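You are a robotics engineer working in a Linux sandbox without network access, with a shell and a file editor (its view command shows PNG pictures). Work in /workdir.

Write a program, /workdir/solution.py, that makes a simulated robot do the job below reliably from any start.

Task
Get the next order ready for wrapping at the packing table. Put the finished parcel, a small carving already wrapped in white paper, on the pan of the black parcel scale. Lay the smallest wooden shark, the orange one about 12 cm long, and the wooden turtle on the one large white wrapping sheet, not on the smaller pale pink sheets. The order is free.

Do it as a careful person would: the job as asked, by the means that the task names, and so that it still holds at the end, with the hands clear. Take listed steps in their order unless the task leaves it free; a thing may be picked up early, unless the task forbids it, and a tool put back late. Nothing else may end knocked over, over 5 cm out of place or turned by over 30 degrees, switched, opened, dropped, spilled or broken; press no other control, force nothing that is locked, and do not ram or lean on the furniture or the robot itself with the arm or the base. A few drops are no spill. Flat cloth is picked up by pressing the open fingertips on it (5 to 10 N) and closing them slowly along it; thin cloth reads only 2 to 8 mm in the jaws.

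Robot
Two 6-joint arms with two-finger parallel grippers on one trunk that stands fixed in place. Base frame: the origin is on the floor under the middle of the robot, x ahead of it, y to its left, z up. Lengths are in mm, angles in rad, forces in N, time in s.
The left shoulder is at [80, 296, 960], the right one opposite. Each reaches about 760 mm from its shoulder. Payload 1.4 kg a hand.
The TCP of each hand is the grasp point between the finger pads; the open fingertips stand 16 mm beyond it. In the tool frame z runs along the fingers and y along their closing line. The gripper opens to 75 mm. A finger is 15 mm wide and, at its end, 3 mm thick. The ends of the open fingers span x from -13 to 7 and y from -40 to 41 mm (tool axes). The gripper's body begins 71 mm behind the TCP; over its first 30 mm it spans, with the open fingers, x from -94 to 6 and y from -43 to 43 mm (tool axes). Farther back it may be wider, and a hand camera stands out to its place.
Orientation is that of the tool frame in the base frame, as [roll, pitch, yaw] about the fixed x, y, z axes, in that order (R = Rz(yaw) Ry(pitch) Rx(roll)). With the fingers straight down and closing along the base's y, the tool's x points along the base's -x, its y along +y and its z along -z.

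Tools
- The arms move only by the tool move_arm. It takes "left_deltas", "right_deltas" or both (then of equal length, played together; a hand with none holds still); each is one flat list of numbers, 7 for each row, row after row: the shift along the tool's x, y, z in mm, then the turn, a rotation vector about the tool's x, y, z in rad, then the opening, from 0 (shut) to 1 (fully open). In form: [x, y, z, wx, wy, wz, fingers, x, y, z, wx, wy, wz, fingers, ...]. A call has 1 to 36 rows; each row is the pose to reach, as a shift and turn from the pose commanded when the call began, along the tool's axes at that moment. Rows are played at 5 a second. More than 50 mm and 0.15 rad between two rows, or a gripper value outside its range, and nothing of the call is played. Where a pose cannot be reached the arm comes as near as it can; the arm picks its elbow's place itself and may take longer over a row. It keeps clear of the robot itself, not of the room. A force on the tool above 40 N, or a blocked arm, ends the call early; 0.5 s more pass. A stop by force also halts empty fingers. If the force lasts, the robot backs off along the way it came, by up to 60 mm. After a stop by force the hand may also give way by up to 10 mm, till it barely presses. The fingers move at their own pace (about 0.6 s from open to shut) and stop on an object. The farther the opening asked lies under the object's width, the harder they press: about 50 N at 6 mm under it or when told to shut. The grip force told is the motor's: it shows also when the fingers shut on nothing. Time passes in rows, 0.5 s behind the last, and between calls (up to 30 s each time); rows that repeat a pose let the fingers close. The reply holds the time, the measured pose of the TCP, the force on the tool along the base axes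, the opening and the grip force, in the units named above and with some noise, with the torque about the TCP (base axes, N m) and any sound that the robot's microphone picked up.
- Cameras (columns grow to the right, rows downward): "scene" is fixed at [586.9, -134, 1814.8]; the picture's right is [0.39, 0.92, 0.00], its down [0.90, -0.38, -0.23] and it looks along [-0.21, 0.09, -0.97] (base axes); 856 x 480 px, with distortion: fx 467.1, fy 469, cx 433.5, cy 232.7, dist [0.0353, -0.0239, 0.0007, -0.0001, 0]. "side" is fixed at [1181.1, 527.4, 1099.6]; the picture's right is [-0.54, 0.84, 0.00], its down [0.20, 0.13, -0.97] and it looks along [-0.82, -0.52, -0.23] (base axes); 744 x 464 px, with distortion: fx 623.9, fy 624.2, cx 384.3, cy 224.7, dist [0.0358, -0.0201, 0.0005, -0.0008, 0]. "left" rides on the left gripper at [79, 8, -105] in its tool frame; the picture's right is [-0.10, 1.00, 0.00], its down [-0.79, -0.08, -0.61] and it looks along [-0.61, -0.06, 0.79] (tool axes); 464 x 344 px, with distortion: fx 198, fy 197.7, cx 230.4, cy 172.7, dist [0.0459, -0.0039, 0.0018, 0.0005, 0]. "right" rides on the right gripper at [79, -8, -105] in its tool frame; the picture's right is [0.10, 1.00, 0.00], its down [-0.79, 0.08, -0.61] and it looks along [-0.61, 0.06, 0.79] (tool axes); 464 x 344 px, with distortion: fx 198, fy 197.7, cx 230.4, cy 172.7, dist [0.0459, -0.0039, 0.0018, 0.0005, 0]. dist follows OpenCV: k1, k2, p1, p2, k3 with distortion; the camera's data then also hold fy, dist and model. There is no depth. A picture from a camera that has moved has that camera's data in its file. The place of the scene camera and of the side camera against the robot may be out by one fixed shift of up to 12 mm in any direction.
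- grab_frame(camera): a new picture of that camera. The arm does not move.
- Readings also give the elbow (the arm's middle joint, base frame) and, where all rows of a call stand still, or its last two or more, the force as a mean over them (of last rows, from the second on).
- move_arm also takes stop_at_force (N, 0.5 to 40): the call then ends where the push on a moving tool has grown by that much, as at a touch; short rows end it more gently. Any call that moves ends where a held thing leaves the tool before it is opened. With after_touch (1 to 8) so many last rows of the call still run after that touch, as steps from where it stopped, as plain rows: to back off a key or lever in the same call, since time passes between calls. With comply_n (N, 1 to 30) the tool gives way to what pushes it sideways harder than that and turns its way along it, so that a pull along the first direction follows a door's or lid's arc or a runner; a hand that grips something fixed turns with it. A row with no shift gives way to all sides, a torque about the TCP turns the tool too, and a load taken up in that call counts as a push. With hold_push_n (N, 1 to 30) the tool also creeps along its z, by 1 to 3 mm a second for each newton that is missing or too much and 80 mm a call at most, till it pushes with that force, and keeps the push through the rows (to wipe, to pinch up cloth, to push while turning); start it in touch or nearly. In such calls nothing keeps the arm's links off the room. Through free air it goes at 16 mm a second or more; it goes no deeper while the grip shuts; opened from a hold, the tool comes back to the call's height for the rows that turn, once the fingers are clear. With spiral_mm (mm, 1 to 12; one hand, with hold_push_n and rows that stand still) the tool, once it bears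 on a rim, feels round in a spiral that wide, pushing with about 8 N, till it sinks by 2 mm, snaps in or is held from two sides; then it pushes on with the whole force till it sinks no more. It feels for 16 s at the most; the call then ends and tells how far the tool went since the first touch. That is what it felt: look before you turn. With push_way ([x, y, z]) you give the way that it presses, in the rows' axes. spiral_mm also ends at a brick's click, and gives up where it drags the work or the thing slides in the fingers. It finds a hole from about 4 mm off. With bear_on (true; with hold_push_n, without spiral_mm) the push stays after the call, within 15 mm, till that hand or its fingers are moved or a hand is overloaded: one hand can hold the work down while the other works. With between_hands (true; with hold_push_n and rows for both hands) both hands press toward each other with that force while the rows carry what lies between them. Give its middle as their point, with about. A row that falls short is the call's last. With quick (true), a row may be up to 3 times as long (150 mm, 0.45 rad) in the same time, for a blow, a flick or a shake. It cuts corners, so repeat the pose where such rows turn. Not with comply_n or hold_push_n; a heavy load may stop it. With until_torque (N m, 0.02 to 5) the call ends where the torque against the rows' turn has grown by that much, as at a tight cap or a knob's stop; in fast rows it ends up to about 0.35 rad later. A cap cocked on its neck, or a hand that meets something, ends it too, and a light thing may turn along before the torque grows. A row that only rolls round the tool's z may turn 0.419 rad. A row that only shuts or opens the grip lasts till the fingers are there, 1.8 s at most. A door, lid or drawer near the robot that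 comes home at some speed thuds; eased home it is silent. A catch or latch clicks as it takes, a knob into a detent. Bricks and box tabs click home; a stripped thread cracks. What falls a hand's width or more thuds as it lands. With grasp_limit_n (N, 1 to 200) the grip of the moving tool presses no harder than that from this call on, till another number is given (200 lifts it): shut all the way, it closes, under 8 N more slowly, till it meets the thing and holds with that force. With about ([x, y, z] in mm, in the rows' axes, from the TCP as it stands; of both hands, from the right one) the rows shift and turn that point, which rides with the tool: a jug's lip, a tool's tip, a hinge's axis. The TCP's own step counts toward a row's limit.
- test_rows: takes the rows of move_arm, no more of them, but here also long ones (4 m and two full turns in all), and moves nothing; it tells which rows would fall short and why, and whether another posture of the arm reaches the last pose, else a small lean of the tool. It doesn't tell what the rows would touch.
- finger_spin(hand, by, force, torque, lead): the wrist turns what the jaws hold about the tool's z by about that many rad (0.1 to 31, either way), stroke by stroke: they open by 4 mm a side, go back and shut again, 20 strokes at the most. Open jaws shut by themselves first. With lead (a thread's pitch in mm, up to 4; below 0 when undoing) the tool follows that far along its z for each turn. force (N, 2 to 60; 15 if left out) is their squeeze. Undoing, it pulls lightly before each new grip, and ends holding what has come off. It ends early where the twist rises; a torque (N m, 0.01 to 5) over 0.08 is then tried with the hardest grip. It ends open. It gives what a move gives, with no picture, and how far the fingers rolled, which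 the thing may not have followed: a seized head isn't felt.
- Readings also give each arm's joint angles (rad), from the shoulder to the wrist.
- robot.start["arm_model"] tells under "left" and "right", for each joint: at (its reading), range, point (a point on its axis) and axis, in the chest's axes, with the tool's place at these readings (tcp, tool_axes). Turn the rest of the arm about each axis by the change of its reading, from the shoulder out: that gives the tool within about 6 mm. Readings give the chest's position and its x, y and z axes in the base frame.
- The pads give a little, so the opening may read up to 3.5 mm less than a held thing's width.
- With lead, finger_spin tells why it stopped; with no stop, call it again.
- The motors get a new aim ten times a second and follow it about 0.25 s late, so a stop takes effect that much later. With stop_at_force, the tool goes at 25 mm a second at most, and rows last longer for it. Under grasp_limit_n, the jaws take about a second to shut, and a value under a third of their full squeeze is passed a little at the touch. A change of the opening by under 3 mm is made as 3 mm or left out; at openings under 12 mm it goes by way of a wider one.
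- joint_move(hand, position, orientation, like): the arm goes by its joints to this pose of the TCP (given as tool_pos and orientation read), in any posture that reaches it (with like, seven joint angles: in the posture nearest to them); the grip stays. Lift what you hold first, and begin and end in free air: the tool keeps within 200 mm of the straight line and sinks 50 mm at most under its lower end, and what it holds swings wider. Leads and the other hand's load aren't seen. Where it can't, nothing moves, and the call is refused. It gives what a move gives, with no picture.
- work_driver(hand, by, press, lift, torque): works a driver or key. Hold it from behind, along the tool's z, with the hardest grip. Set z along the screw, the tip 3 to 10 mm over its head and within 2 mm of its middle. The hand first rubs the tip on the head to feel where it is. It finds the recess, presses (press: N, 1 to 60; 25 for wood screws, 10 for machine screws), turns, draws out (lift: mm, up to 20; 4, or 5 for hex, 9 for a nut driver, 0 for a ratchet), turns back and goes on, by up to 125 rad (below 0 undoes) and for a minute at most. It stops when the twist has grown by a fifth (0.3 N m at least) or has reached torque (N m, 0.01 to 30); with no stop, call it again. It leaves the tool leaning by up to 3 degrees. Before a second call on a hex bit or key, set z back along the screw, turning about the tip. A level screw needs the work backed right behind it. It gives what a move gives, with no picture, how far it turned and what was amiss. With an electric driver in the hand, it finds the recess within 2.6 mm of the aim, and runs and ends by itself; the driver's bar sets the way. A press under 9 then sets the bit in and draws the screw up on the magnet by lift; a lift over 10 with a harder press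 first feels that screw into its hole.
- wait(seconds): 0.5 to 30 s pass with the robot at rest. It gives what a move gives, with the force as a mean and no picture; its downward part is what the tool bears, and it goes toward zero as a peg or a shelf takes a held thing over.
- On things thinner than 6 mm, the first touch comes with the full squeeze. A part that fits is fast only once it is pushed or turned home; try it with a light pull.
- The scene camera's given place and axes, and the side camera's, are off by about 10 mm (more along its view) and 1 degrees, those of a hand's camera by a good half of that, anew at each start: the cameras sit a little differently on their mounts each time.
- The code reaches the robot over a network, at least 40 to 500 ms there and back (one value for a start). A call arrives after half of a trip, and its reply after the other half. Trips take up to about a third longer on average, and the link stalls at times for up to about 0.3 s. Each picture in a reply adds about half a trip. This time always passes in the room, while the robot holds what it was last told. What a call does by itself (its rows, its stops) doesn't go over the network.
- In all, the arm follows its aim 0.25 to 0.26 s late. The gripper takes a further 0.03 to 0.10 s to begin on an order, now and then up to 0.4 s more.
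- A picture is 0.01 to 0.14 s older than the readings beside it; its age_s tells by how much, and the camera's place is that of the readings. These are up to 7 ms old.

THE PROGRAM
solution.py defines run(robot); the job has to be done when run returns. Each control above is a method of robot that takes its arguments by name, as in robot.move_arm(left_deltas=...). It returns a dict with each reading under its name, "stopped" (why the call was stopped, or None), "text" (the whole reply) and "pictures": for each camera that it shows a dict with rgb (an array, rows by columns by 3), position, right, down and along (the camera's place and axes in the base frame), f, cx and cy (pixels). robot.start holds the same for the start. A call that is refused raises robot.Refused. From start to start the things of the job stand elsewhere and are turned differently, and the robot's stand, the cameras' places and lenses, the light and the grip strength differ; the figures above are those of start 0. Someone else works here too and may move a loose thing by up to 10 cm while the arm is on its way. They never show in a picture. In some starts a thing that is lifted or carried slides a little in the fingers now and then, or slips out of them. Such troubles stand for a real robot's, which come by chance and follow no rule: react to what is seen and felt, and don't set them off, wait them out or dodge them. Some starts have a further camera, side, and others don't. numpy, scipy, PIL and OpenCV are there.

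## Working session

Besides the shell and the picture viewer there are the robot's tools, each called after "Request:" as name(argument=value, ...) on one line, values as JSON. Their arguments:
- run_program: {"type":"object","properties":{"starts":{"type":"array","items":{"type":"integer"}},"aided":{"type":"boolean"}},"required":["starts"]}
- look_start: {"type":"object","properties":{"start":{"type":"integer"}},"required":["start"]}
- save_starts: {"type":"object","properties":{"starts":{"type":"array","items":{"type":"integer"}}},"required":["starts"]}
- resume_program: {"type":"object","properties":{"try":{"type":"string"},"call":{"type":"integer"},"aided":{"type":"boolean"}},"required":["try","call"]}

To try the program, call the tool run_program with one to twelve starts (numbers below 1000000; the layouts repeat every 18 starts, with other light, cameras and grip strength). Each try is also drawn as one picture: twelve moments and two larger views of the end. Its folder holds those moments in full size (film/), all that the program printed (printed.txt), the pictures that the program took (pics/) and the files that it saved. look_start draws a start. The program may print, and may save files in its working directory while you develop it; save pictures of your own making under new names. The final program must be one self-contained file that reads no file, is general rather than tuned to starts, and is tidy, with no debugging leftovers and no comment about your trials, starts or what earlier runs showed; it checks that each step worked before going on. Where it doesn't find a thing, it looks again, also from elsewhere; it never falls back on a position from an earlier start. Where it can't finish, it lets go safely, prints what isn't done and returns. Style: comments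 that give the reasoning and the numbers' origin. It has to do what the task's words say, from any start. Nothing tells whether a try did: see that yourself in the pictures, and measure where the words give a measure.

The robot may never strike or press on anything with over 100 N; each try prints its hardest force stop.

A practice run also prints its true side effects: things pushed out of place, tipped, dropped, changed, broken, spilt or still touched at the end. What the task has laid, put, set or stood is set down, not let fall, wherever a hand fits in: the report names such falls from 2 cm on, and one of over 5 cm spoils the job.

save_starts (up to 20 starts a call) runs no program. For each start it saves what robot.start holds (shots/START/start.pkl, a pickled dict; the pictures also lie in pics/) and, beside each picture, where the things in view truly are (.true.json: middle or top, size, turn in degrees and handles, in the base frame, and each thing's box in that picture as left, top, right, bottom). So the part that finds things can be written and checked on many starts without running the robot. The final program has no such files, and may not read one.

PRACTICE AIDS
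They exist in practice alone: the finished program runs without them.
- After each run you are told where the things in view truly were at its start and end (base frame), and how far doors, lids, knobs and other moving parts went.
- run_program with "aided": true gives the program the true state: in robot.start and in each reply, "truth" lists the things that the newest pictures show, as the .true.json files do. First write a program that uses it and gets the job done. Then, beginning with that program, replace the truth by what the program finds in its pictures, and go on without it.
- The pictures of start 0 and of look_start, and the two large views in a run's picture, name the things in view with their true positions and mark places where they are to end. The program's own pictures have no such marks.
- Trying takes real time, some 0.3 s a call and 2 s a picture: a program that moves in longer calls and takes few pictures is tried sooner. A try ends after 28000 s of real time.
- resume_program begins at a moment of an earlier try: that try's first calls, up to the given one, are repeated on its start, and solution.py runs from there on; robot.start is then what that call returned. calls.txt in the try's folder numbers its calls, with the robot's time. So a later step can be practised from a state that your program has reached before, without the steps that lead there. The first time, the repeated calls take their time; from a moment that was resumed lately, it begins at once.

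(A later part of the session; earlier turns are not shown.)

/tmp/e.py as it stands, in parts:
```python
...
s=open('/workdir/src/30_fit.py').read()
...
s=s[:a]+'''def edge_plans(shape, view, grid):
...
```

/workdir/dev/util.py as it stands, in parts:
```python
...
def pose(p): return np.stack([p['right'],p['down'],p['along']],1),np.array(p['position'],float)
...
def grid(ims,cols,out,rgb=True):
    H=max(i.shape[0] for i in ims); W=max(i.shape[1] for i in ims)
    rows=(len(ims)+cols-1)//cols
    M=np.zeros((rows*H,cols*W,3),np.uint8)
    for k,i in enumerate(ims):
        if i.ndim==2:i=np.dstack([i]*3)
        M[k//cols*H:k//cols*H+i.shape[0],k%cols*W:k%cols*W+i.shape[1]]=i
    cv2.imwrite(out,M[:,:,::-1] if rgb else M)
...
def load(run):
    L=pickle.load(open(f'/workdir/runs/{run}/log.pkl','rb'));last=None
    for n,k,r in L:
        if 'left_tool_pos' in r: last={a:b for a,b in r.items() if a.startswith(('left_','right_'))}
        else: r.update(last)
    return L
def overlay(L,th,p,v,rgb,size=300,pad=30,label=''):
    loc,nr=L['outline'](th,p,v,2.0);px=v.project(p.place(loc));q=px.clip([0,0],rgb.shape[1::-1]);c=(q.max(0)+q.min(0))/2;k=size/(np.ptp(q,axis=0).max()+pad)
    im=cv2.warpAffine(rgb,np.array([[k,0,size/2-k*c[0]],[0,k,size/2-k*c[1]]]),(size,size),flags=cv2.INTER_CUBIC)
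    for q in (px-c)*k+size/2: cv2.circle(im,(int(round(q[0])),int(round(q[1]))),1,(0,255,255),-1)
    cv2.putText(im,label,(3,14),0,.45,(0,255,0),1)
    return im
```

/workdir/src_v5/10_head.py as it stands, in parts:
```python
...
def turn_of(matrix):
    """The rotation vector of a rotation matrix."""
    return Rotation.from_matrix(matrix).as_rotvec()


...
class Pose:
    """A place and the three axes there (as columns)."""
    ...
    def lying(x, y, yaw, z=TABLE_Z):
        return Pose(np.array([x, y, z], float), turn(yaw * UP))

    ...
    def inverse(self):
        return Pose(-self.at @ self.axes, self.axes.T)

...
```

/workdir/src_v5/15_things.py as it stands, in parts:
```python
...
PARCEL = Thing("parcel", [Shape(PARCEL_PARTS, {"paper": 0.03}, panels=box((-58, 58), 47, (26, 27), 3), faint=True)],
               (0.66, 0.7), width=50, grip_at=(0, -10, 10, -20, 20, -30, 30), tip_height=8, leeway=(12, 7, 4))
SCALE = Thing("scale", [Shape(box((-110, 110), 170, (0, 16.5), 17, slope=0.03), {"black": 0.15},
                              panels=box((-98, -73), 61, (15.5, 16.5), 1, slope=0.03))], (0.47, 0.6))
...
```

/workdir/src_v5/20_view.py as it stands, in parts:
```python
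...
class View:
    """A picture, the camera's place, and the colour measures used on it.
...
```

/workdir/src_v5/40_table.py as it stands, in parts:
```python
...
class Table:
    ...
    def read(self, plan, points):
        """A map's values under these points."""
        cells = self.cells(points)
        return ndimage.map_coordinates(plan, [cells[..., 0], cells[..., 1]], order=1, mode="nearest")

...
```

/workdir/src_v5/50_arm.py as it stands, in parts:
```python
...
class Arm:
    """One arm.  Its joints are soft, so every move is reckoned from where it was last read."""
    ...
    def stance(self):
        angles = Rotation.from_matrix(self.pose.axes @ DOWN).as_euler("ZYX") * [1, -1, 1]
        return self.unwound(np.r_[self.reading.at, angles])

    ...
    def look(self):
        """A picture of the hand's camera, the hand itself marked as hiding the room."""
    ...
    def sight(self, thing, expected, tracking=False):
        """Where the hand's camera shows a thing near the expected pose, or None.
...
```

```bash
cd /workdir; ls runs/020_start210/pics | grep png | tr '\n' ' '; echo; grep -n grab runs/020_start210/calls.txt | tr '\n' ';'; echo; ls runs/019_start208/pics | grep png | tr '\n' ' '; echo; grep grab runs/019_start208/calls.txt | tr '\n' ';'; cat runs/020_start210/pics/$(ls runs/020_start210/pics | grep json | tail -3 | head -1); python dev/sl.py 014
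```

```text
000_left.png 000_right.png 000_scene.png 000_side.png 005_scene.png 009_right.png 013_right.png 016_right.png 019_right.png 021_right.png 023_right.png 062_scene.png 066_left.png 070_left.png 072_left.png 076_left.png 111_scene.png 115_left.png 117_left.png 120_left.png 124_left.png 138_scene.png 142_left.png 144_left.png 147_left.png 150_left.png 161_scene.png 165_left.png 167_left.png 169_left.png 172_left.png 183_scene.png 186_left.png 188_left.png 192_left.png 195_left.png 225_scene.png 
4:4 5.9 s grab_frame;7:7 17.9 s grab_frame;10:10 21.8 s grab_frame;13:13 26.6 s grab_frame;15:15 28.4 s grab_frame;17:17 30.9 s grab_frame;19:19 33.1 s grab_frame;50:50 76.0 s grab_frame;53:53 88.3 s grab_frame;56:56 92.2 s grab_frame;58:58 94.2 s grab_frame;61:61 97.6 s grab_frame;90:90 140.5 s grab_frame;93:93 151.2 s grab_frame;95:95 152.9 s grab_frame;98:98 156.5 s grab_frame;101:101 159.4 s grab_frame;113:113 179.7 s grab_frame;116:116 190.5 s grab_frame;118:118 192.2 s grab_frame;121:121 195.8 s grab_frame;124:124 198.7 s grab_frame;133:133 214.2 s grab_frame;136:136 226.0 s grab_frame;138:138 227.8 s grab_frame;140:140 230.2 s grab_frame;143:143 233.2 s grab_frame;153:153 250.6 s grab_frame;156:156 262.1 s grab_frame;158:158 263.8 s grab_frame;161:161 267.3 s grab_frame;164:164 270.3 s grab_frame;192:192 309.1 s grab_frame;
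000_left.png 000_right.png 000_scene.png 000_side.png 005_scene.png 009_right.png 013_right.png 017_right.png 019_right.png 022_right.png 026_right.png 042_scene.png 047_left.png 050_left.png 052_left.png 055_left.png 093_scene.png 097_left.png 099_left.png 101_left.png 105_left.png 119_scene.png 123_right.png 127_right.png 129_right.png 132_right.png 135_right.png 141_right.png 176_scene.png 180_left.png 182_left.png 185_left.png 188_left.png 212_scene.png 215_left.png 217_left.png 220_left.png 223_left.png 253_scene.png 
4 5.8 s grab_frame;7 18.9 s grab_frame;10 22.1 s grab_frame;13 28.3 s grab_frame;15 30.0 s grab_frame;18 32.9 s grab_frame;21 35.7 s grab_frame;34 57.5 s grab_frame;38 70.2 s grab_frame;40 72.2 s grab_frame;42 74.1 s grab_frame;45 77.0 s grab_frame;75 120.9 s grab_frame;78 130.8 s grab_frame;80 132.1 s grab_frame;82 134.2 s grab_frame;85 136.6 s grab_frame;97 155.6 s grab_frame;100 164.2 s grab_frame;104 170.5 s grab_frame;106 172.3 s grab_frame;108 174.1 s grab_frame;111 177.1 s grab_frame;117 183.2 s grab_frame;148 222.2 s grab_frame;151 234.1 s grab_frame;153 235.4 s grab_frame;156 238.5 s grab_frame;159 240.9 s grab_frame;180 274.6 s grab_frame;183 286.1 s grab_frame;185 287.5 s grab_frame;187 289.6 s grab_frame;190 292.0 s grab_frame;218 327.5 s grab_frame;{"position": [320.1, 309.8, 898.4], "right": [0.0689, 0.9976, 0.0025], "down": [0.7502, -0.0535, 0.659], "along": [0.6575, -0.0435, -0.7521], "f": 198.0, "cx": 230.4, "cy": 172.7, "fy": 197.7, "dist": [0.0459, -0.0039, 0.0018, 0.0005, 0], "model": "radial", "age_s": 0.085}016_start103 parcel 22 drop 0/0 2/25 48/0
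016_start103 turtle 84 drop 0/0 13/2 14/13 12/20 12/17 12/17 12/26 12/19 11/19 12/16 11/13 12/12 11/11 12/7 12/4 12/2 12/2 11/2 11/2 11/1 10/1 10/1 11/1
017_start110 parcel 20 drop 0/0 2/28 2/42 1/50 0/47 31/15 79/14
017_start110 turtle 70 drop 0/0 1/18 0/28 -0/32 -1/30 -0/29 -1/33 -0/29 0/31 31/0 61/0 94/0
017_start111 shark 33 drop 0/0 1/20 0/28 -0/38 0/30 0/30 1/30 31/0 60/0 96/0
017_start112 parcel 21 drop 0/0 0/29 1/45 0/49 -0/45 31/14 76/14
017_start112 turtle 72 drop 0/0 1/17 0/29 -0/33 -1/29 -3/31 -4/33 -3/33 -3/31 -3/29 26/0 58/0 92/0
017_start112 shark 147 drop 0/0 1/20 1/27 0/29 -2/40 -1/32 -1/31 2/20 5/24 5/37 5/28 6/14 6/20 6/31 5/31 5/31 5/29 5/26 5/24 5/21 5/17 5/15 5/12 5/10 4/7 5/3 5/2 14/0X 43/1X 93/1X
017_start113 parcel 22 drop 0/0 2/25 3/45 1/43 35/9 74/9
017_start113 shark 42 drop 0/0 1/20 0/29 -0/35 0/32 32/0 65/0 100/0
017_start113 turtle 66 drop 0/0 0/17 1/28 6/26 6/26 4/29 33/0 65/0 98/0
017_start113 turtle 174 drop 0/0 0/18 0/27 0/33 -0/32 0/36 34/0
017_start114 shark 40 drop 0/0 0/20 0/28 -0/36 0/31 -0/32 -1/32 32/0 60/0 97/0
017_start114 turtle 66 drop 0/0 0/19 1/29 0/33 1/28 -0/28 -0/33 33/0 67/0 93/0
017_start115 shark 50 drop 0/0 -0/23 -0/29 -0/37 0/31 1/30 2/30 3/31 34/0 60/0 100/0
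017_start115 turtle 77 drop 0/0 0/8 1/27 0/34 -0/28 -1/30 -1/31 30/0 67/0 97/0
018_start112 parcel 25 drop 0/0 0/30 1/45 4/45 38/11 76/11
018_start112 shark 45 drop 0/0 1/21 1/28 0/29 0/29 31/-1 69/-1 97/-1
018_start116 shark 32 drop 0/0 0/19 2/28 1/30 1/37 1/34 1/35 2/32 34/0 62/0 97/0
018_start117 parcel 22 drop 0/0 2/5 28/0X
018_start117 shark 44 drop 0/0 1/20 -0/28 0/31 31/0 86/0
018_start117 turtle 65 drop 0/0 1/10 1/29 -0/32 31/0 65/0 91/0
018_start118 shark 42 drop 0/0 0/21 0/28 0/33 -0/30 30/0 60/0 91/0
018_start118 parcel 100 drop 0/0 2/22 3/45 2/48 51/0 91/0
137
```

```bash
cd /workdir; python - <<'E'
import sys; sys.path.insert(0,'dev')
from util import *
ims=[]
for run,names in (('020_start210',['124_left','150_left','172_left','195_left']),('019_start208',['105_left','188_left','223_left']),('020_start209',[])):
    for n in names:
        im=cv2.imread(f'runs/{run}/pics/{n}.png')[:,:,::-1]
        im=cv2.resize(im[60:260,110:380],None,fx=1.5,fy=1.5,interpolation=cv2.INTER_CUBIC).copy()
        j=json.load(open(f'runs/{run}/pics/{n}.json'))
        cv2.putText(im,f'{run[-3:]} {n} z{j["position"][2]}',(3,14),0,.5,(0,255,0),1); ims.append(im)
grid(ims,4,'dev/o.png')
E
python dev/gs.py 015 turtle
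```

```text
turtle
   018_117#65 tips 1.4 1.7 loc -2.4 0.7 lean 34 rise 0.1 w 45.2 next 45.2 
   015_26#148 tips 2.3 2.5 loc -5.9 -0.6 lean 1 rise -0.7 w 45.3 next 45.3 
   017_113#66 tips 1.8 2.5 loc -1.9 1.5 lean 25 rise -0.7 w 45.4 next 45.4 
   015_103#74 tips 2.3 2.5 loc -1.4 0.2 lean 6 rise -1.6 w 45.2 next 45.2 
   017_114#171 tips 2.3 2.7 loc -4.7 3.3 lean 0 rise -1.5 w 45.5 next 45.5 
   016_103#84 tips 2.7 2.7 loc -3.3 -1.1 lean 11 rise -2.1 w 45.2 next 44.7 
   018_116#160 tips 2.4 3.0 loc -6.1 0.3 lean 0 rise 0.4 w 45.2 next 27.7 
   017_115#77 tips 2.9 3.0 loc 3.2 1.1 lean 21 rise -0.7 w 45.2 next 45.2 
   015_101#107 tips 2.6 3.1 loc -2.4 1.5 lean 35 rise -0.5 w 45.4 next 45.4 
   016_107#103 tips 2.9 3.1 loc -2.0 -2.3 lean 1 rise -1.2 w 45.1 next 45.1 
   015_38#117 tips 3.0 3.2 loc -1.6 0.5 lean 1 rise -1.6 w 45.3 next 21.6 
   016_104#105 tips 3.1 3.3 loc -3.4 0.1 lean 0 rise -0.3 w 45.5 next 45.5 
   015_26#86 tips 3.0 3.3 loc -4.7 0.6 lean 1 rise -1.9 w 45.6 next 21.6 
   017_112#191 tips 3.3 3.4 loc -2.9 -0.6 lean 0 rise -1.5 w 45.6 next 45.6 
   015_30#100 tips 3.3 3.5 loc -0.9 0.1 lean 1 rise -0.9 w 45.4 next 45.4 
   018_117#174 tips 3.5 3.5 loc -0.2 2.9 lean 20 rise -1.5 w 45.2 next 45.2 
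   017_115#187 tips 3.2 3.5 loc -3.9 -0.2 lean 10 rise -0.1 w 45.5 next 45.5 
   017_113#174 tips 3.4 3.5 loc -0.1 -0.5 lean 19 rise -1.0 w 45.4 next 45.4 
   018_112#68 tips 3.6 3.6 loc -3.2 -0.8 lean -4 rise -4.2 w 45.6 next 45.6 
   018_116#59 tips 2.9 3.6 loc -2.9 5.6 lean 25 rise 0.0 w 45.2 next 45.2 
   015_25#112 tips 3.6 3.7 loc 1.4 -1.4 lean 21 rise -3.1 w 45.2 next 45.2 
   021_210#106 tips 3.6 3.7 loc -2.9 0.8 lean 0 rise -0.8 w 45.6 next 45.6 
   017_110#187 tips 3.8 3.9 loc 0.1 -0.1 lean 0 rise -1.3 w 45.4 next 45.4 
   016_108#80 tips 3.6 3.9 loc -1.5 0.2 lean 1 rise -2.6 w 45.2 next 45.2 
   017_111#58 tips 3.3 3.9 loc -4.3 -1.1 lean 25 rise -1.4 w 45.2 next 45.2 
   016_105#81 tips 3.2 3.9 loc -6.8 1.2 lean 0 rise -0.9 w 45.3 next 45.3 
   016_106#114 tips 3.8 3.9 loc -2.2 0.9 lean 1 rise -0.8 w 45.3 next 45.3 
   015_38#137 tips 3.9 4.1 loc -1.7 -0.1 lean 1 rise -2.2 w 45.3 next 45.3 
   021_209#143 tips 4.0 4.2 loc 0.7 -1.8 lean 14 rise -1.5 w 45.2 next 45.2 
   016_26#75 tips 4.4 4.4 loc -3.4 -1.5 lean 1 rise -3.6 w 45.6 next 45.6 
   017_114#66 tips 4.1 4.6 loc -5.7 -1.5 lean -5 rise -1.4 w 45.4 next 45.4 
   016_109#105 tips 4.6 4.7 loc -2.6 1.1 lean 0 rise -2.1 w 45.2 next 45.2 
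   018_116#222 tips 4.6 4.8 loc -5.5 0.9 lean 1 rise -1.7 w 45.6 next 45.6 
   018_112#198 tips 4.7 4.8 loc -3.0 0.5 lean 1 rise -0.4 w 45.6 next 45.6 
   015_102#121 tips 4.7 4.9 loc -2.5 -0.7 lean 0 rise -1.5 w 45.5 next 45.5 
   021_208#104 tips 5.0 5.0 loc -0.4 -0.7 lean 0 rise -0.7 w 45.2 next 45.2 
   015_100#103 tips 4.9 5.0 loc -1.2 -0.8 lean 0 rise -1.4 w 45.4 next 45.4 
   021_209#79 tips 5.0 5.2 loc -1.6 -0.5 lean 15 rise -1.0 w 45.2 next 23.5 
   017_112#72 tips 4.9 5.3 loc -6.0 0.0 lean -5 rise -1.2 w 45.6 next 45.6 
   018_118#162 tips 5.2 5.3 loc 3.0 -1.9 lean -1 rise -1.4 w 45.6 next 45.6 
   017_113#202 tips 5.2 5.5 loc 2.7 -0.7 lean 10 rise -1.7 w 45.4 next 45.4 
   017_110#70 tips 5.4 5.6 loc -0.4 0.3 lean -10 rise -2.5 w 45.4 next 45.4 
   018_118#66 tips 5.3 5.6 loc -2.4 0.2 lean -5 rise -1.8 w 45.4 next 45.4 
   017_111#174 tips 4.4 7.9 loc -1.3 -3.8 lean 15 rise -1.9 w 45.1 next 45.1 
```

View /workdir/dev/o.png

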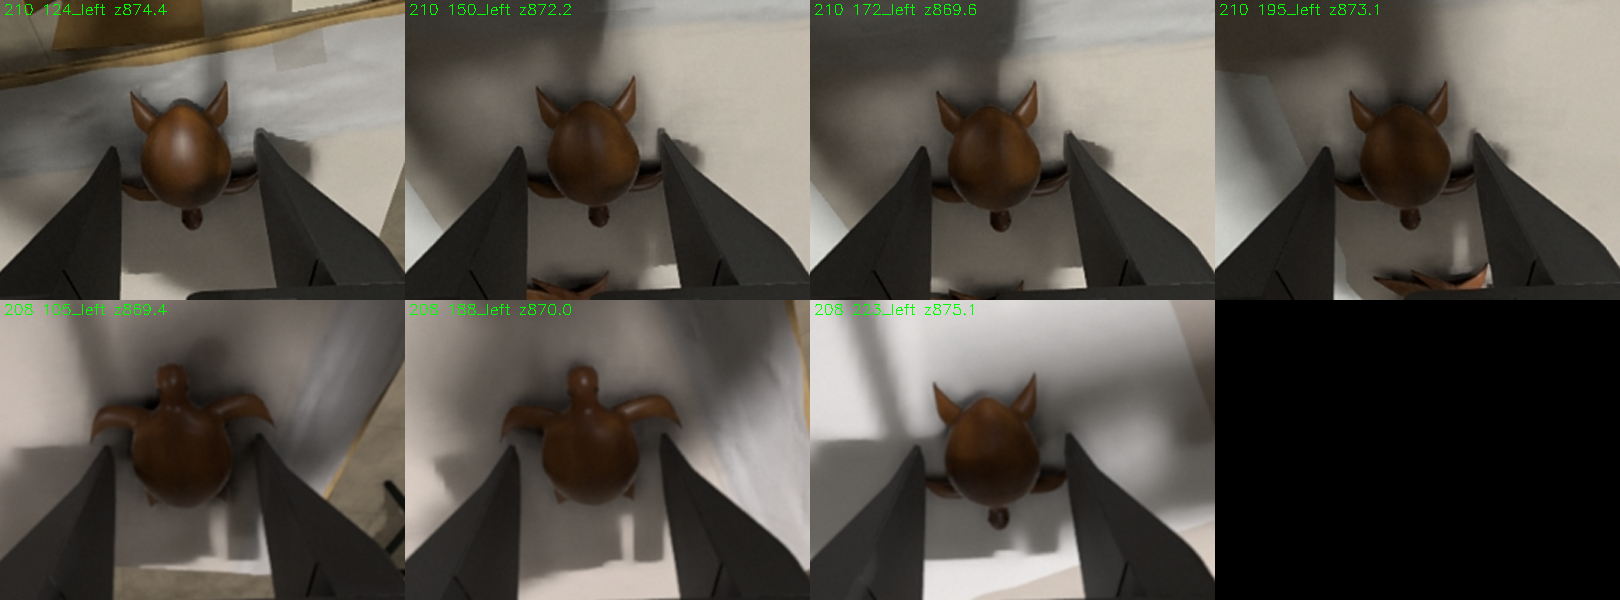

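```bash
cd /workdir; python dev/track.py 021; ls runs/020_start215/pics | grep png | tr '\n' ' '; python - <<'E'
import sys,os; sys.path.insert(0,'dev')
from util import *
ims=[]
run='020_start215'
for f in sorted(glob.glob(f'runs/{run}/pics/*_right.png'))[1:]:
    im=cv2.imread(f)[:,:,::-1][:260,60:420].copy()
    j=json.load(open(f[:-3]+'json'))
    cv2.putText(im,f'{os.path.basename(f)[:-4]} {np.round(j["position"]).astype(int)}',(3,14),0,.5,(0,255,0),1); ims.append(im)
grid(ims,4,'dev/o.png')
E
```

```text
021_start208 high {'parcel': 49, 'shark': 30, 'turtle': 35} pan miss [-3  3] sheet [0 0] scale [0 0]
021_start209 high {'parcel': 54, 'shark': 36, 'turtle': 40} pan miss [-2  2] sheet [0 0] scale [0 0] 
    #16 parcel moved [642, -313, 766, 148, 0]->[634, -251, 766, 143, 0]
021_start210 high {'parcel': 50, 'shark': 36, 'turtle': 33} pan miss [0 4] sheet [ 0 -3] scale [0 0]
000_left.png 000_right.png 000_scene.png 000_side.png 006_scene.png 010_right.png 014_right.png 017_right.png 020_right.png 022_right.png 027_scene.png 031_left.png 033_left.png 036_left.png 039_left.png 079_scene.png 084_left.png 087_left.png 089_left.png 092_left.png 136_scene.png 140_right.png 143_right.png 145_right.png 151_right.png 153_right.png 160_scene.png 163_right.png 167_right.png 169_right.png 171_right.png 175_right.png 206_scene.png 
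```

View /workdir/dev/o.png

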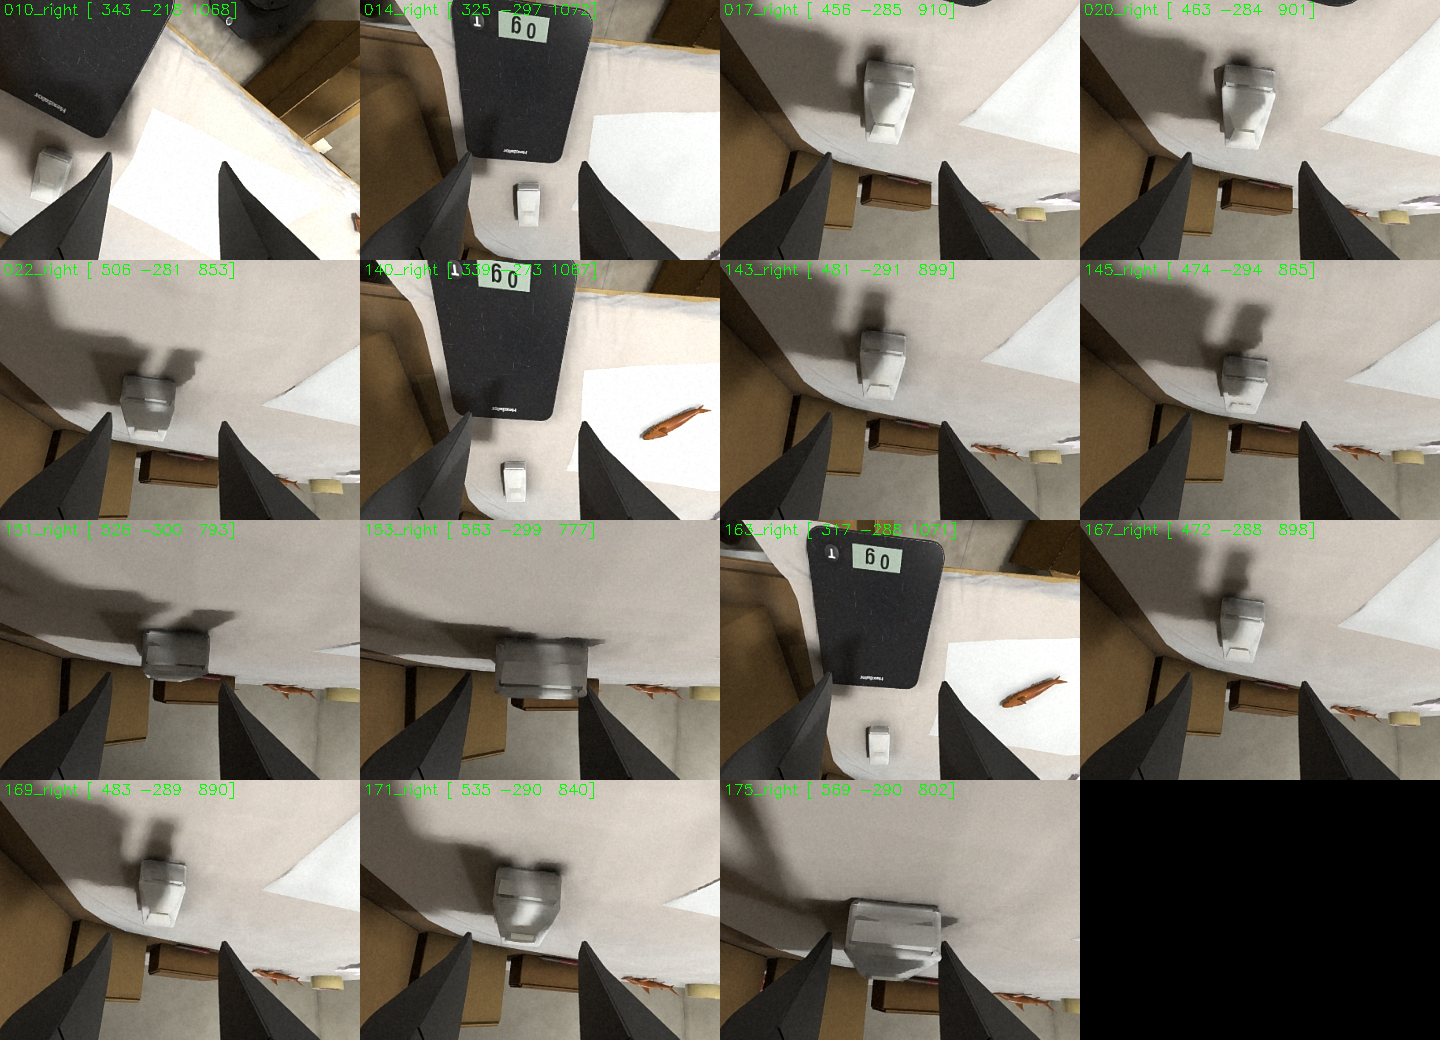

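```bash
cd /workdir; grep grab runs/020_start215/calls.txt | tr '\n' ';'; cat dev/tell.py; cat dev/lib.py
```

```text
5 7.1 s grab_frame;8 19.4 s grab_frame;11 23.4 s grab_frame;14 28.1 s grab_frame;16 30.1 s grab_frame;18 32.7 s grab_frame;22 41.1 s grab_frame;25 54.0 s grab_frame;27 56.2 s grab_frame;29 58.6 s grab_frame;32 62.3 s grab_frame;63 113.4 s grab_frame;67 127.2 s grab_frame;69 129.2 s grab_frame;71 131.7 s grab_frame;74 134.8 s grab_frame;111 192.7 s grab_frame;114 204.0 s grab_frame;117 208.9 s grab_frame;119 210.8 s grab_frame;124 217.4 s grab_frame;126 219.9 s grab_frame;132 231.1 s grab_frame;135 243.3 s grab_frame;138 248.4 s grab_frame;140 250.4 s grab_frame;142 252.9 s grab_frame;145 256.7 s grab_frame;174 299.4 s grab_frame;import sys;sys.path.insert(0,'/workdir/dev')
from util import *
np.set_printoptions(precision=1,suppress=True,linewidth=200)
NM={'shark':'wooden orange shark carving','turtle':'wooden turtle carving','parcel':'carving wrapped in paper','scale':'parcel scale'}
run=sys.argv[1];what=sys.argv[2].split(',');lo,hi=(int(sys.argv[3]),int(sys.argv[4])) if len(sys.argv)>3 else (0,9999)
L=pickle.load(open(f'/workdir/runs/{run}/log.pkl','rb'));N=pickle.load(open(f'/workdir/runs/{run}/notes.pkl','rb'))
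def deg(s): return np.r_[s[:3],np.degrees(s[3:])]
def yaw(p): return round(np.degrees(np.arctan2(p[2][1,0],p[2][0,0])),1)
for i,(n,k,r) in enumerate(L):
    if not lo<=i<=hi: continue
    if n=='move_arm' and 'calls' in what:
        s='left' if 'left_deltas' in k else 'right';d=k[s+'_deltas']
        print(i,r['clock'],s[0],r['stack'][5:],len(d)//7,np.array(r[s+'_tool_pos']),'F',np.array(r[s+'_wrist_force']),'w',r[s+'_grip_width'],r['stopped'] or '','REACH' if 'out of reach' in r['text'] else '')
    for x in N:
        if x[0]!=i or x[1] not in what: continue
        if x[1]=='sight':
            t=[t for t in r.get('truth',[]) if t['name']==NM[x[3]]]
            sh=max([y[4] for y in N if y[0]==i and y[1]=='refine' and y[2]==x[3]]);fs=[round(y[4],2) for y in N if y[0]==i and y[1]=='refine' and y[2]=='fingers']
            print(i,'sight',x[3],'exp',x[4][1],yaw(x[4]),'seen',*((x[5][1],yaw(x[5])) if x[5] else [None]),'%.2f'%sh,'slant',np.degrees(Rot.from_matrix(x[6]).as_rotvec())[:2],*fs,'true',*([t[0]['centre'][:2],t[0]['yaw']] if t else ''))
        elif x[1]=='move': print(i,'   move',x[2][0],deg(x[3]),'err',deg(x[4]-x[3]))
        elif x[1]=='grip': print(i,'grip',x[2][0],x[3],round(x[4][0],1),None if x[4][1] is None else deg(x[4][1]))
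        elif x[1]=='way': print(i,'way',x[2][0],deg(x[3]),deg(x[5][1]),deg(x[4]),round(x[5][0],1))
        elif x[1]=='survey': print(i,'survey',[(a,p[1].round().tolist(),yaw(p)) for a,p in x[2]],x[3])
import glob as _g
exec(''.join(open(f).read() for f in sorted(_g.glob('/workdir/src/*.py'))))
```

Request:
resume_program(try="020_start215", call=110, aided=true)

```text
start 215: the program ran to its end; ended at 267 s after 47 calls; force stops 0; side effects: none; picture: runs/022_start215/film.png
truly, at the start (base frame, mm): carving wrapped in paper middle [665.0, -262.0, 766.0], turned -175.0 degrees; parcel scale pan top [447.0, -300.0, 767.0], turned -90.0 degrees; wooden orange shark carving middle [400.0, 388.0, 768.0], turned 77.0 degrees; white wrapping sheet middle [565.0, 49.0, 750.0], its own corners [[414.0, 248.0, 750.0], [448.0, -174.0, 750.0], [685.0, -157.0, 750.0], [717.0, 270.0, 751.0]], 100% lying open; wooden turtle carving middle [438.0, 530.0, 762.0], turned -37.0 degrees; parcel scale tare button middle [343.0, -355.0, 764.0], slid to -0.0 (shut 0.0, open 2.0); parcel scale middle [430.0, -300.0, 757.0], turned -90.0 degrees; large sealed carton middle [656.0, -597.0, 885.0], turned -86.0 degrees; wooden pale shark carving middle [652.0, 352.0, 781.0], turned 18.0 degrees; wooden humpback whale carving middle [666.0, 329.0, 769.0], turned 19.0 degrees
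truly, at the end (base frame, mm): carving wrapped in paper middle [446.0, -299.0, 782.0], turned 180.0 degrees; parcel scale pan top [447.0, -300.0, 767.0], turned -90.0 degrees; wooden orange shark carving middle [538.0, 13.0, 768.0], turned -42.0 degrees; white wrapping sheet middle [566.0, 49.0, 750.0], its own corners [[414.0, 247.0, 750.0], [449.0, -175.0, 750.0], [686.0, -157.0, 750.0], [717.0, 271.0, 751.0]], 100% lying open; wooden turtle carving middle [515.0, 170.0, 762.0], turned 62.0 degrees; parcel scale tare button middle [343.0, -355.0, 764.0], slid to -0.0 (shut 0.0, open 2.0); parcel scale middle [430.0, -300.0, 757.0], turned -90.0 degrees
truly, parts that move: parcel scale tare button slides from 0 (shut) to 2 (open) mm: -0 at the start, -0 to -0 on the way, -0 at the end; tall table carton front long flap turns from 0 (shut) to 110 (open) degrees: -0 at the start, -0 to -0 on the way, -0 at the end; tall table carton first short flap turns from 0 (shut) to 110 (open) degrees: -0 at the start, -0 to -0 on the way, -0 at the end; tall table carton back long flap turns from 0 (shut) to 110 (open) degrees: -0 at the start, -0 to -0 on the way, -0 at the end; flat table carton front long flap turns from 0 (shut) to 110 (open) degrees: -0 at the start, -0 to -0 on the way, -0 at the end; flat table carton back long flap turns from 0 (shut) to 110 (open) degrees: -0 at the start, -0 to -0 on the way, -0 at the end; deep floor carton second short flap turns from 0 (shut) to 112 (open) degrees: 112 at the start, 112 to 112 on the way, 112 at the end; flat table carton second short flap turns from 0 (shut) to 110 (open) degrees: -0 at the start, -0 to -0 on the way, -0 at the end
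Done: the parcel is on the scale, the shark and the turtle are on the white sheet.
```

```bash
cd /workdir; export OMP_NUM_THREADS=1 OPENBLAS_NUM_THREADS=1; python dev/tell.py 022_start215 sight,grip,survey,move 0 24; python - <<'E'
import sys,os; sys.path.insert(0,'dev')
from util import *
L={}; exec(open('dev/lib.py').read(),L)
Lg=load('022_start215')
t=[t for n,k,r in Lg[:6] for t in r.get('truth',[]) if t['name']=='carving wrapped in paper'][0]; print(t)
ims=[]
for n in ['143','145','151','153','167','169','171','175']:
    p=json.load(open(f'runs/020_start215/pics/{n}_right.json')); p['rgb']=cv2.imread(f'runs/020_start215/pics/{n}_right.png')[:,:,::-1].copy()
    v=L['View'](p,True); v.clear[229:]=0
    at=np.array([*t['centre'][:2],750.])
    fits=sorted(L['find'](L['PARCEL'],v,at,50,L['Doubt'](12,.05,.3),np.radians(t['yaw'])),reverse=True)
    print(n,p['position'],'along',p['along'])
    for f in fits[:4]: print('    ',round(f.share,2),f.pose.at,round(np.degrees(f.pose.yaw),1),np.degrees(np.cross([0,0,1],f.pose.axes[:,2])))
    for f in fits[:2]: ims.append(overlay(L,L['PARCEL'].shapes[0],f.pose,v,p['rgb'],size=240,label=f'{n} {f.share:.2f}'))
grid(ims,6,'dev/o.png')
E
```

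```text
1 survey [('scale', [432.0, -311.0, 750.0], np.float64(0.1)), ('parcel', [716.0, -279.0, 750.0], np.float64(4.1)), ('shark', [529.0, -5.0, 750.0], np.float64(-40.7)), ('turtle', [505.0, 153.0, 750.0], np.float64(62.4))] [0. 0. 0.]
2    move r [ 280.3 -340.4  981.6    5.1   -0.2    0.2] err [-1.8 -1.4  2.6 -0.4 -0.1 -0.1]
3    move r [ 407.5 -171.3  965.    30.     0.     0. ] err [-1.6  1.  -0.4 -0.   0.2  0. ]
5    move r [ 356.7 -255.8  964.8   15.     0.1    0. ] err [ 0.9  0.3 -3.4  1.  -1.  -0.1]
6    move r [ 407.5 -291.3  965.    -0.     0.     0. ] err [-0.1  0.1  3.4  0.1  1.   0.1]
7 sight scale exp [ 432.5 -311.3  750. ] 0.1 seen [ 427.2 -299.   745.7] -0.7 0.89 slant [-1.1 -0.2] 0.53 true [430.0, -300.0] -90.0
7 grip l parcel 3333.3 None
7 grip r parcel 10.1 [-30.4   0.   24.4   0.   40.    0. ]
8    move r [ 503.9 -283.1  918.9    2.1   20.4    0.6] err [-0.3 -2.   2.8 -1.2  0.5  0.4]
9    move r [ 600.4 -275.1  869.4    4.1   40.     0. ] err [ 0.7 -1.1  1.   0.3 -0.2 -0.2]
10 sight parcel exp [ 710.2 -267.1  750. ] 4.1 seen [ 725.  -270.6  746.7] 3.7 0.91 slant [-0.6 -0.6] 0.6 true [722.0, -273.0] -176.0
10 grip r parcel 14.1 [-30.4   0.   24.4   0.   40.    0. ]
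11    move r [ 615.1 -277.7  866.2    3.7   40.     0. ] err [-2.6  1.5 -5.8  0.9 -0.7 -0.6]
12 sight parcel exp [ 725.  -270.6  746.7] 3.7 seen [ 725.1 -273.3  747. ] 3.4 0.88 slant [-0.1 -0.7] 0.6 true [722.0, -273.0] -176.0
13    move r [ 661.2 -277.1  811.4    3.4   40.     0. ] err [2.2 2.3 3.2 0.2 0.4 0. ]
14 sight parcel exp [ 725.1 -273.3  747. ] 3.4 seen [ 726.3 -275.2  747.5] 3.0 0.82 slant [ 0.4 -0.3] 0.58 true [722.0, -273.0] -176.0
15    move r [ 695.9 -276.8  777.9    3.    40.     0. ] err [ 2.1  0.4  2.5 -0.1  0.6  0.2]
17 sight parcel exp [ 726.3 -275.2  747.5] 3.0 seen [ 726.1 -275.   748.5] 3.2 0.72 slant [ 1.9 -2.1] 0.59 true [722.0, -273.0] -176.0
19    move r [ 697.4 -277.   817.7    3.8   38.4   -1.4] err [ -7.7  -0.2 -25.4  -0.2  -2.4   0. ]
24    move r [ 456.3 -287.9  817.1    1.5   39.2   -0.7] err [ 0.2  0.5  0.9 -0.2  0.  -0. ]
{'name': 'carving wrapped in paper', 'centre': [722.0, -273.0, 766.0], 'size': [120.0, 50.0, 32.0], 'yaw': -176.0, 'tilt': 0, 'foot_top_z': [750.0, 782.0]}
143 [481.3, -291.1, 899.3] along [0.97, 0.1284, -0.2064]
     0.87 [ 721.38 -278.81  754.55] -176.9 [-1.01 -0.68  0.  ]
     0.87 [ 721.4  -278.82  754.55] -176.9 [-1.03 -0.67  0.  ]
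     0.57 [ 679.92 -278.89  754.73] -178.9 [ 2.97  2.91 -0.  ]
145 [474.2, -294.3, 865.0] along [0.9797, 0.1217, -0.159]
     0.85 [ 726.41 -277.81  754.55] -176.3 [-0.67 -1.5   0.  ]
     0.72 [ 721.08 -277.59  751.39] -175.8 [-0.98  3.74  0.  ]
     0.64 [ 765.4  -274.62  757.87] -176.4 [ 2.26 -0.55  0.  ]
     0.47 [ 672.38 -279.24  755.81] -178.1 [ 2.62  0.85 -0.  ]
151 [526.0, -300.0, 793.4] along [0.9909, 0.1308, 0.0324]
     0.71 [ 727.14 -276.49  755.74] -178.0 [ 1.62 -2.23  0.  ]
     0.71 [ 735.07 -272.33  754.44] -175.4 [ 0.92 -2.87  0.  ]
153 [562.9, -299.2, 776.9] along [0.9891, 0.1419, 0.0405]
     0.63 [ 728.76 -256.7   750.08] -152.2 [-0.96  0.13  0.  ]
     0.62 [ 728.15 -261.4   749.92] -164.1 [-1.35  0.21  0.  ]
167 [472.3, -288.0, 898.4] along [0.97, 0.1279, -0.207]
     0.91 [ 721.34 -275.9   754.82] -176.7 [-1.29 -0.81  0.  ]
     0.91 [ 721.43 -275.9   754.78] -176.7 [-1.3  -0.82  0.  ]
     0.56 [ 681.03 -276.2   754.1 ] -179.2 [ 2.37  3.04 -0.  ]
169 [483.1, -289.3, 889.6] along [0.9693, 0.1221, -0.2135]
     0.88 [ 722.78 -278.36  754.86] -176.6 [-0.9  -1.03  0.  ]
     0.88 [ 722.85 -278.36  754.83] -176.6 [-0.92 -1.04  0.  ]
     0.58 [ 742.44 -277.63  755.4 ] -176.2 [-1.38  7.09  0.  ]
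     0.52 [ 679.67 -280.08  755.34] -177.7 [-0.3   1.57  0.  ]
171 [534.9, -290.0, 840.3] along [0.9749, 0.1164, -0.1898]
     0.86 [ 720.82 -277.9   754.13] -177.4 [ 0.72  0.21 -0.  ]
     0.86 [ 720.88 -277.83  754.13] -177.3 [ 0.79  0.1  -0.  ]
     0.62 [ 789.79 -277.6   747.2 ] -176.2 [ 2.39 -1.52  0.  ]
175 [569.3, -290.1, 802.5] along [0.9713, 0.1019, -0.215]
     0.7 [ 725.3  -276.27  755.49] -176.5 [ 0.23 -3.36  0.  ]
     0.66 [ 726.47 -278.46  753.38] -178.6 [-0.5  -1.56  0.  ]
     0.5 [ 755.54 -270.7   752.41] 173.5 [ 1.48 -2.36  0.  ]
```

View /workdir/dev/o.png

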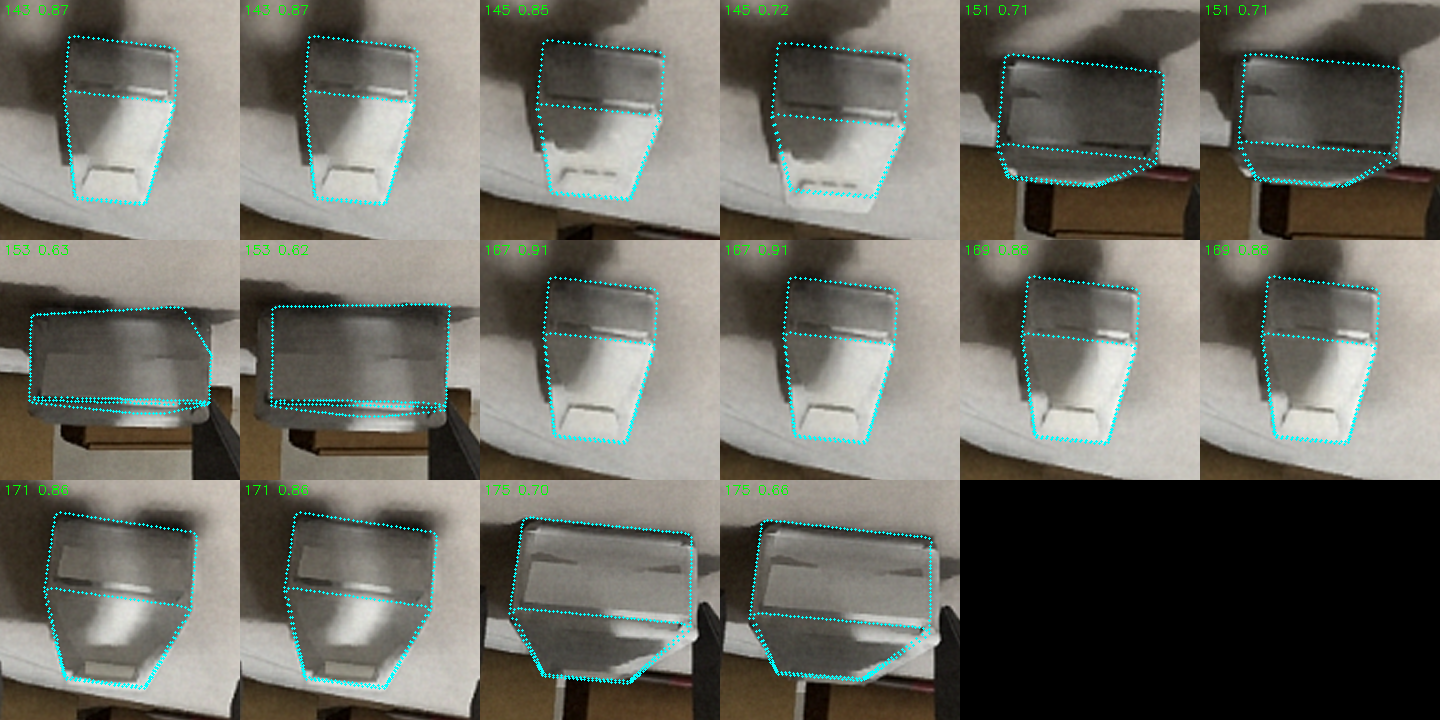

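```bash
cd /workdir; export OMP_NUM_THREADS=1 OPENBLAS_NUM_THREADS=1; cat > dev/emu.py <<'E'
import sys,os; sys.path.insert(0,'/workdir/dev')
from util import *
L={}; exec(open('/workdir/dev/lib.py').read(),L); globals().update({k:v for k,v in L.items() if not k.startswith('__')})
Lg=load('022_start215')
r=[r for n,k,r in Lg if n=='grab_frame' and k['camera']=='right'][0]
rd=Pose(np.array(r['right_tool_pos']),Rot.from_euler('xyz',r['right_orientation']).as_matrix())
EYE=rd.inverse()@View(r['pictures']['right']).camera
class R:
    start=Lg[0][2]
    def grab_frame(s,camera): return {'pictures':{camera:s.p}}
rob=R(); arm=Arm(rob,'right')
def at(n):
    p=json.load(open(f'/workdir/runs/020_start215/pics/{n}_right.json')); p['rgb']=cv2.imread(f'/workdir/runs/020_start215/pics/{n}_right.png')[:,:,::-1].copy()
    rob.p=p; arm.reading=View(p).camera@EYE.inverse(); return p
f0=L['find']
def f(*a,**k):
    r=f0(*a,**k)
    for x in sorted(r,reverse=True)[:3]: print('      fit',round(x.share,2),x.pose.at,round(np.degrees(x.pose.yaw),1),np.degrees(np.cross([0,0,1],x.pose.axes[:,2]))[:2])
    return r
L['find']=f
def show(n,seen): print(n,'stance',np.r_[arm.stance[:3],np.degrees(arm.stance[3:])],'seen',seen and seen.at,'slant',np.degrees(turn_of(arm.slant)),'eye',arm.eye and arm.eye.at,round(arm.eye_share,2))
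at('010');arm.look();show('010',None)
at('014');show('014',arm.sight(SCALE,Pose.lying(432,-311,0)))
e=Pose.lying(655,-258,np.radians(5))
for n in('017','020'): at(n);e=arm.sight(PARCEL,e);show(n,e)
at('022');show('022',arm.sight(PARCEL,e,True))
arm.slant=np.eye(3)
at('140');show('140',arm.sight(SCALE,Pose.lying(427,-299,0)))
e=Pose.lying(712,-268,np.radians(4))
for n in('143','145'): at(n);e=arm.sight(PARCEL,e);show(n,e)
for n in('151','153'): at(n);s=arm.sight(PARCEL,e,True);show(n,s);e=s or e
E
python dev/emu.py; sed -n 111,132p runs/020_start215/calls.txt
```

```text
010 stance [ 408.6  -172.91  963.45   29.51   -0.03    0.24] seen None slant [0. 0. 0.] eye [ 80.18  -5.57 -96.41] 0.65
      fit 0.89 [ 427.76 -303.43  746.23] -0.6 [-1.25 -0.3 ]
      fit 0.89 [ 427.76 -303.43  746.23] -0.6 [-1.25 -0.3 ]
014 stance [ 406.7  -289.91  969.59    0.19    0.88    1.18] seen [ 426.61 -298.54  745.88] slant [-1.25 -0.3   0.  ] eye [ 80.18  -5.57 -96.41] 0.65
      fit 0.92 [ 666.84 -258.91  748.18] 5.2 [ 0.05 -0.48]
      fit 0.92 [ 666.78 -258.96  748.22] 5.2 [-0.1 -0.5]
017 stance [ 579.87 -265.67  870.58    6.31   34.71   -0.41] seen [ 665.81 -259.    747.45] slant [-1.21 -0.78  0.01] eye [ 80.18  -5.57 -96.41] 0.65
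      fit 0.92 [ 666.19 -260.25  747.34] 4.9 [ 0.39 -0.05]
      fit 0.92 [ 666.19 -260.25  747.34] 4.9 [ 0.39 -0.05]
020 stance [ 586.98 -265.88  860.52    5.98   34.16   -0.59] seen [ 666.09 -261.01  747.24] slant [-0.82 -0.83  0.01] eye [ 80.18  -5.57 -96.41] 0.65
      fit 0.55 [ 686.28 -274.81  745.16] 0.9 [ 0.67 -0.32]
022 stance [ 629.88 -263.12  814.25    5.63   34.94   -0.39] seen None slant [-0.82 -0.83  0.01] eye [ 80.18  -5.57 -96.41] 0.65
      fit 0.8 [ 427.2  -300.95  746.24] -0.1 [-0.4  -0.58]
      fit 0.79 [ 427.2  -300.95  746.24] -0.1 [-0.4  -0.58]
140 stance [ 419.12 -266.76  962.63   -0.61   -0.46    0.37] seen [ 425.   -299.43  745.94] slant [-0.4  -0.58  0.  ] eye [ 80.18  -5.57 -96.41] 0.65
      fit 0.91 [ 724.53 -274.93  746.91] 3.2 [-0.54 -0.11]
      fit 0.89 [ 724.45 -274.94  746.93] 3.2 [-0.61 -0.13]
143 stance [ 608.65 -274.98  871.28    4.16   39.84    0.16] seen [ 724.28 -273.76  746.68] slant [-0.94 -0.7  -0.  ] eye [ 80.18  -5.57 -96.41] 0.65
      fit 0.71 [ 733.29 -272.56  751.29] 3.9 [ 2.41 -7.02]
      fit 0.69 [ 733.62 -272.35  751.19] 4.2 [ 2.3  -7.11]
      fit 0.63 [ 769.42 -270.1   749.52] 3.9 [2.49 0.04]
145 stance [ 602.87 -279.05  843.21    5.26   35.42   -2.31] seen [ 721.07 -276.75  735.86] slant [ 1.47 -7.71  0.07] eye [ 80.18  -5.57 -96.41] 0.65
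      fit 0.62 [ 734.83 -271.17  738.89] 4.0 [-0.46  3.33]
      fit 0.54 [ 709.58 -273.56  736.75] 3.2 [ 0.61 -0.17]
      fit 0.46 [ 723.23 -276.    732.68] 2.9 [ 0.01 -1.49]
151 stance [ 656.31 -283.52  796.72    5.03   46.16   -1.33] seen [ 709.4  -274.2   736.49] slant [ 2.08 -7.88  0.11] eye [ 80.18  -5.57 -96.41] 0.65
153 stance [ 692.99 -281.25  781.27    3.97   46.53    0.83] seen None slant [ 2.08 -7.88  0.11] eye [ 80.18  -5.57 -96.41] 0.65
111 192.7 s grab_frame
112 201.8 s move_arm
113 203.8 s move_arm
114 204.0 s grab_frame
115 206.9 s move_arm
116 208.6 s move_arm
117 208.9 s grab_frame
118 210.6 s move_arm
119 210.8 s grab_frame
120 213.1 s move_arm
121 214.7 s move_arm
122 215.8 s move_arm
123 217.2 s move_arm
124 217.4 s grab_frame
125 219.7 s move_arm
126 219.9 s grab_frame
127 221.8 s move_arm
128 223.4 s move_arm
129 226.5 s move_arm
130 228.7 s move_arm
131 230.8 s move_arm
132 231.1 s grab_frame
```

```bash
cd /workdir; cat > dev/cons.py <<'E'
import sys,os; sys.path.insert(0,'/workdir/dev')
from util import *
A=[];T=[]
for d in sorted(glob.glob('/workdir/runs/*')):
    run=os.path.basename(d)
    if run[:3]<sys.argv[1] or not os.path.exists(d+'/notes.pkl'): continue
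    L=pickle.load(open(d+'/log.pkl','rb'));N=pickle.load(open(d+'/notes.pkl','rb'));last=None
    for x in N:
        if x[1]=='survey': last=None
        if x[1]!='sight' or x[5] is None or x[3]=='scale': continue
        st=L[x[0]][2]['stack']
        if last is not None:
            tilt=np.degrees(np.linalg.norm(Rot.from_matrix(last[6].T@x[6]).as_rotvec()))
            dyaw=np.degrees(np.linalg.norm(Rot.from_matrix(last[7][2].T@x[7][2]).as_rotvec()))
            (A if 'aim' in st else T).append((round(tilt,1),round(x[5][1][2]-last[5][1][2],1),round(np.linalg.norm((x[5][1]-last[5][1])[:2]),1),round(dyaw),x[3],run,x[0]))
        last=x
for name,B in(('aim',A),('take',T)):
    print(name,len(B),'tilt',np.percentile([b[0] for b in B],[50,90,97,100]),'dz',np.percentile([abs(b[1]) for b in B],[50,90,97,100]))
    for b in sorted(B)[-10:]: print('  ',*b)
    print()
    for b in sorted(B,key=lambda b:abs(b[1]))[-8:]: print('  ',*b)
E
python dev/cons.py 013
```

```text
aim 196 tilt [0.9  2.45 3.9  6.3 ] dz [0.9  4.3  6.63 9.7 ]
   3.1 3.6 7.5 2 parcel 018_start112 96
   3.2 -3.3 5.3 3 parcel 021_start209 95
   3.2 1.2 9.8 2 parcel 013_start26 18
   3.9 -5.5 166.4 56 parcel 013_start38 50
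   3.9 -1.0 7.5 5 parcel 017_start112 96
   4.1 4.6 122.3 52 parcel 013_start0 66
   4.2 1.4 14.6 5 parcel 018_start112 94
   4.8 -1.2 17.2 7 parcel 013_start47 65
   4.8 2.1 78.8 20 parcel 014_start42 108
   6.3 4.3 13.5 1 parcel 013_start47 63

   1.8 -6.5 150.7 30 parcel 014_start47 62
   0.6 6.6 0.7 26 shark 017_start114 34
   1.6 6.8 15.3 1 parcel 016_start26 16
   1.4 -6.9 58.2 2 parcel 014_start47 113
   0.5 -8.0 152.8 30 parcel 013_start47 61
   2.6 8.8 1.8 8 parcel 017_start115 98
   2.1 -8.9 195.2 30 parcel 013_start26 62
   3.0 -9.7 9.6 3 parcel 015_start26 18
take 316 tilt [0.4  1.2  2.26 5.  ] dz [0.75 2.25 4.11 8.7 ]
   2.3 -1.7 1.6 1 parcel 021_start209 99
   2.3 1.0 0.3 1 parcel 022_start215 17
   2.6 -0.1 1.2 2 parcel 014_start42 66
   2.6 1.4 0.4 1 parcel 017_start112 20
   3.0 -1.0 8.6 4 parcel 017_start112 98
   3.5 1.2 7.3 2 parcel 017_start113 91
   3.7 -3.4 2.8 5 parcel 014_start38 115
   4.0 -2.1 5.3 1 parcel 017_start115 103
   4.7 3.8 3.0 3 parcel 014_start38 113
   5.0 -3.1 7.4 0 parcel 017_start110 100

   0.7 4.9 3.4 1 parcel 013_start56 123
   1.9 -4.9 6.1 2 parcel 015_start103 122
   1.8 -5.0 3.3 4 parcel 014_start42 113
   2.2 -5.0 5.4 2 parcel 016_start103 124
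   1.9 5.9 2.0 6 parcel 013_start47 71
   1.4 7.6 9.1 5 parcel 015_start26 24
   1.0 -8.3 8.3 1 parcel 018_start112 99
   0.9 -8.7 5.2 3 parcel 017_start113 89
```

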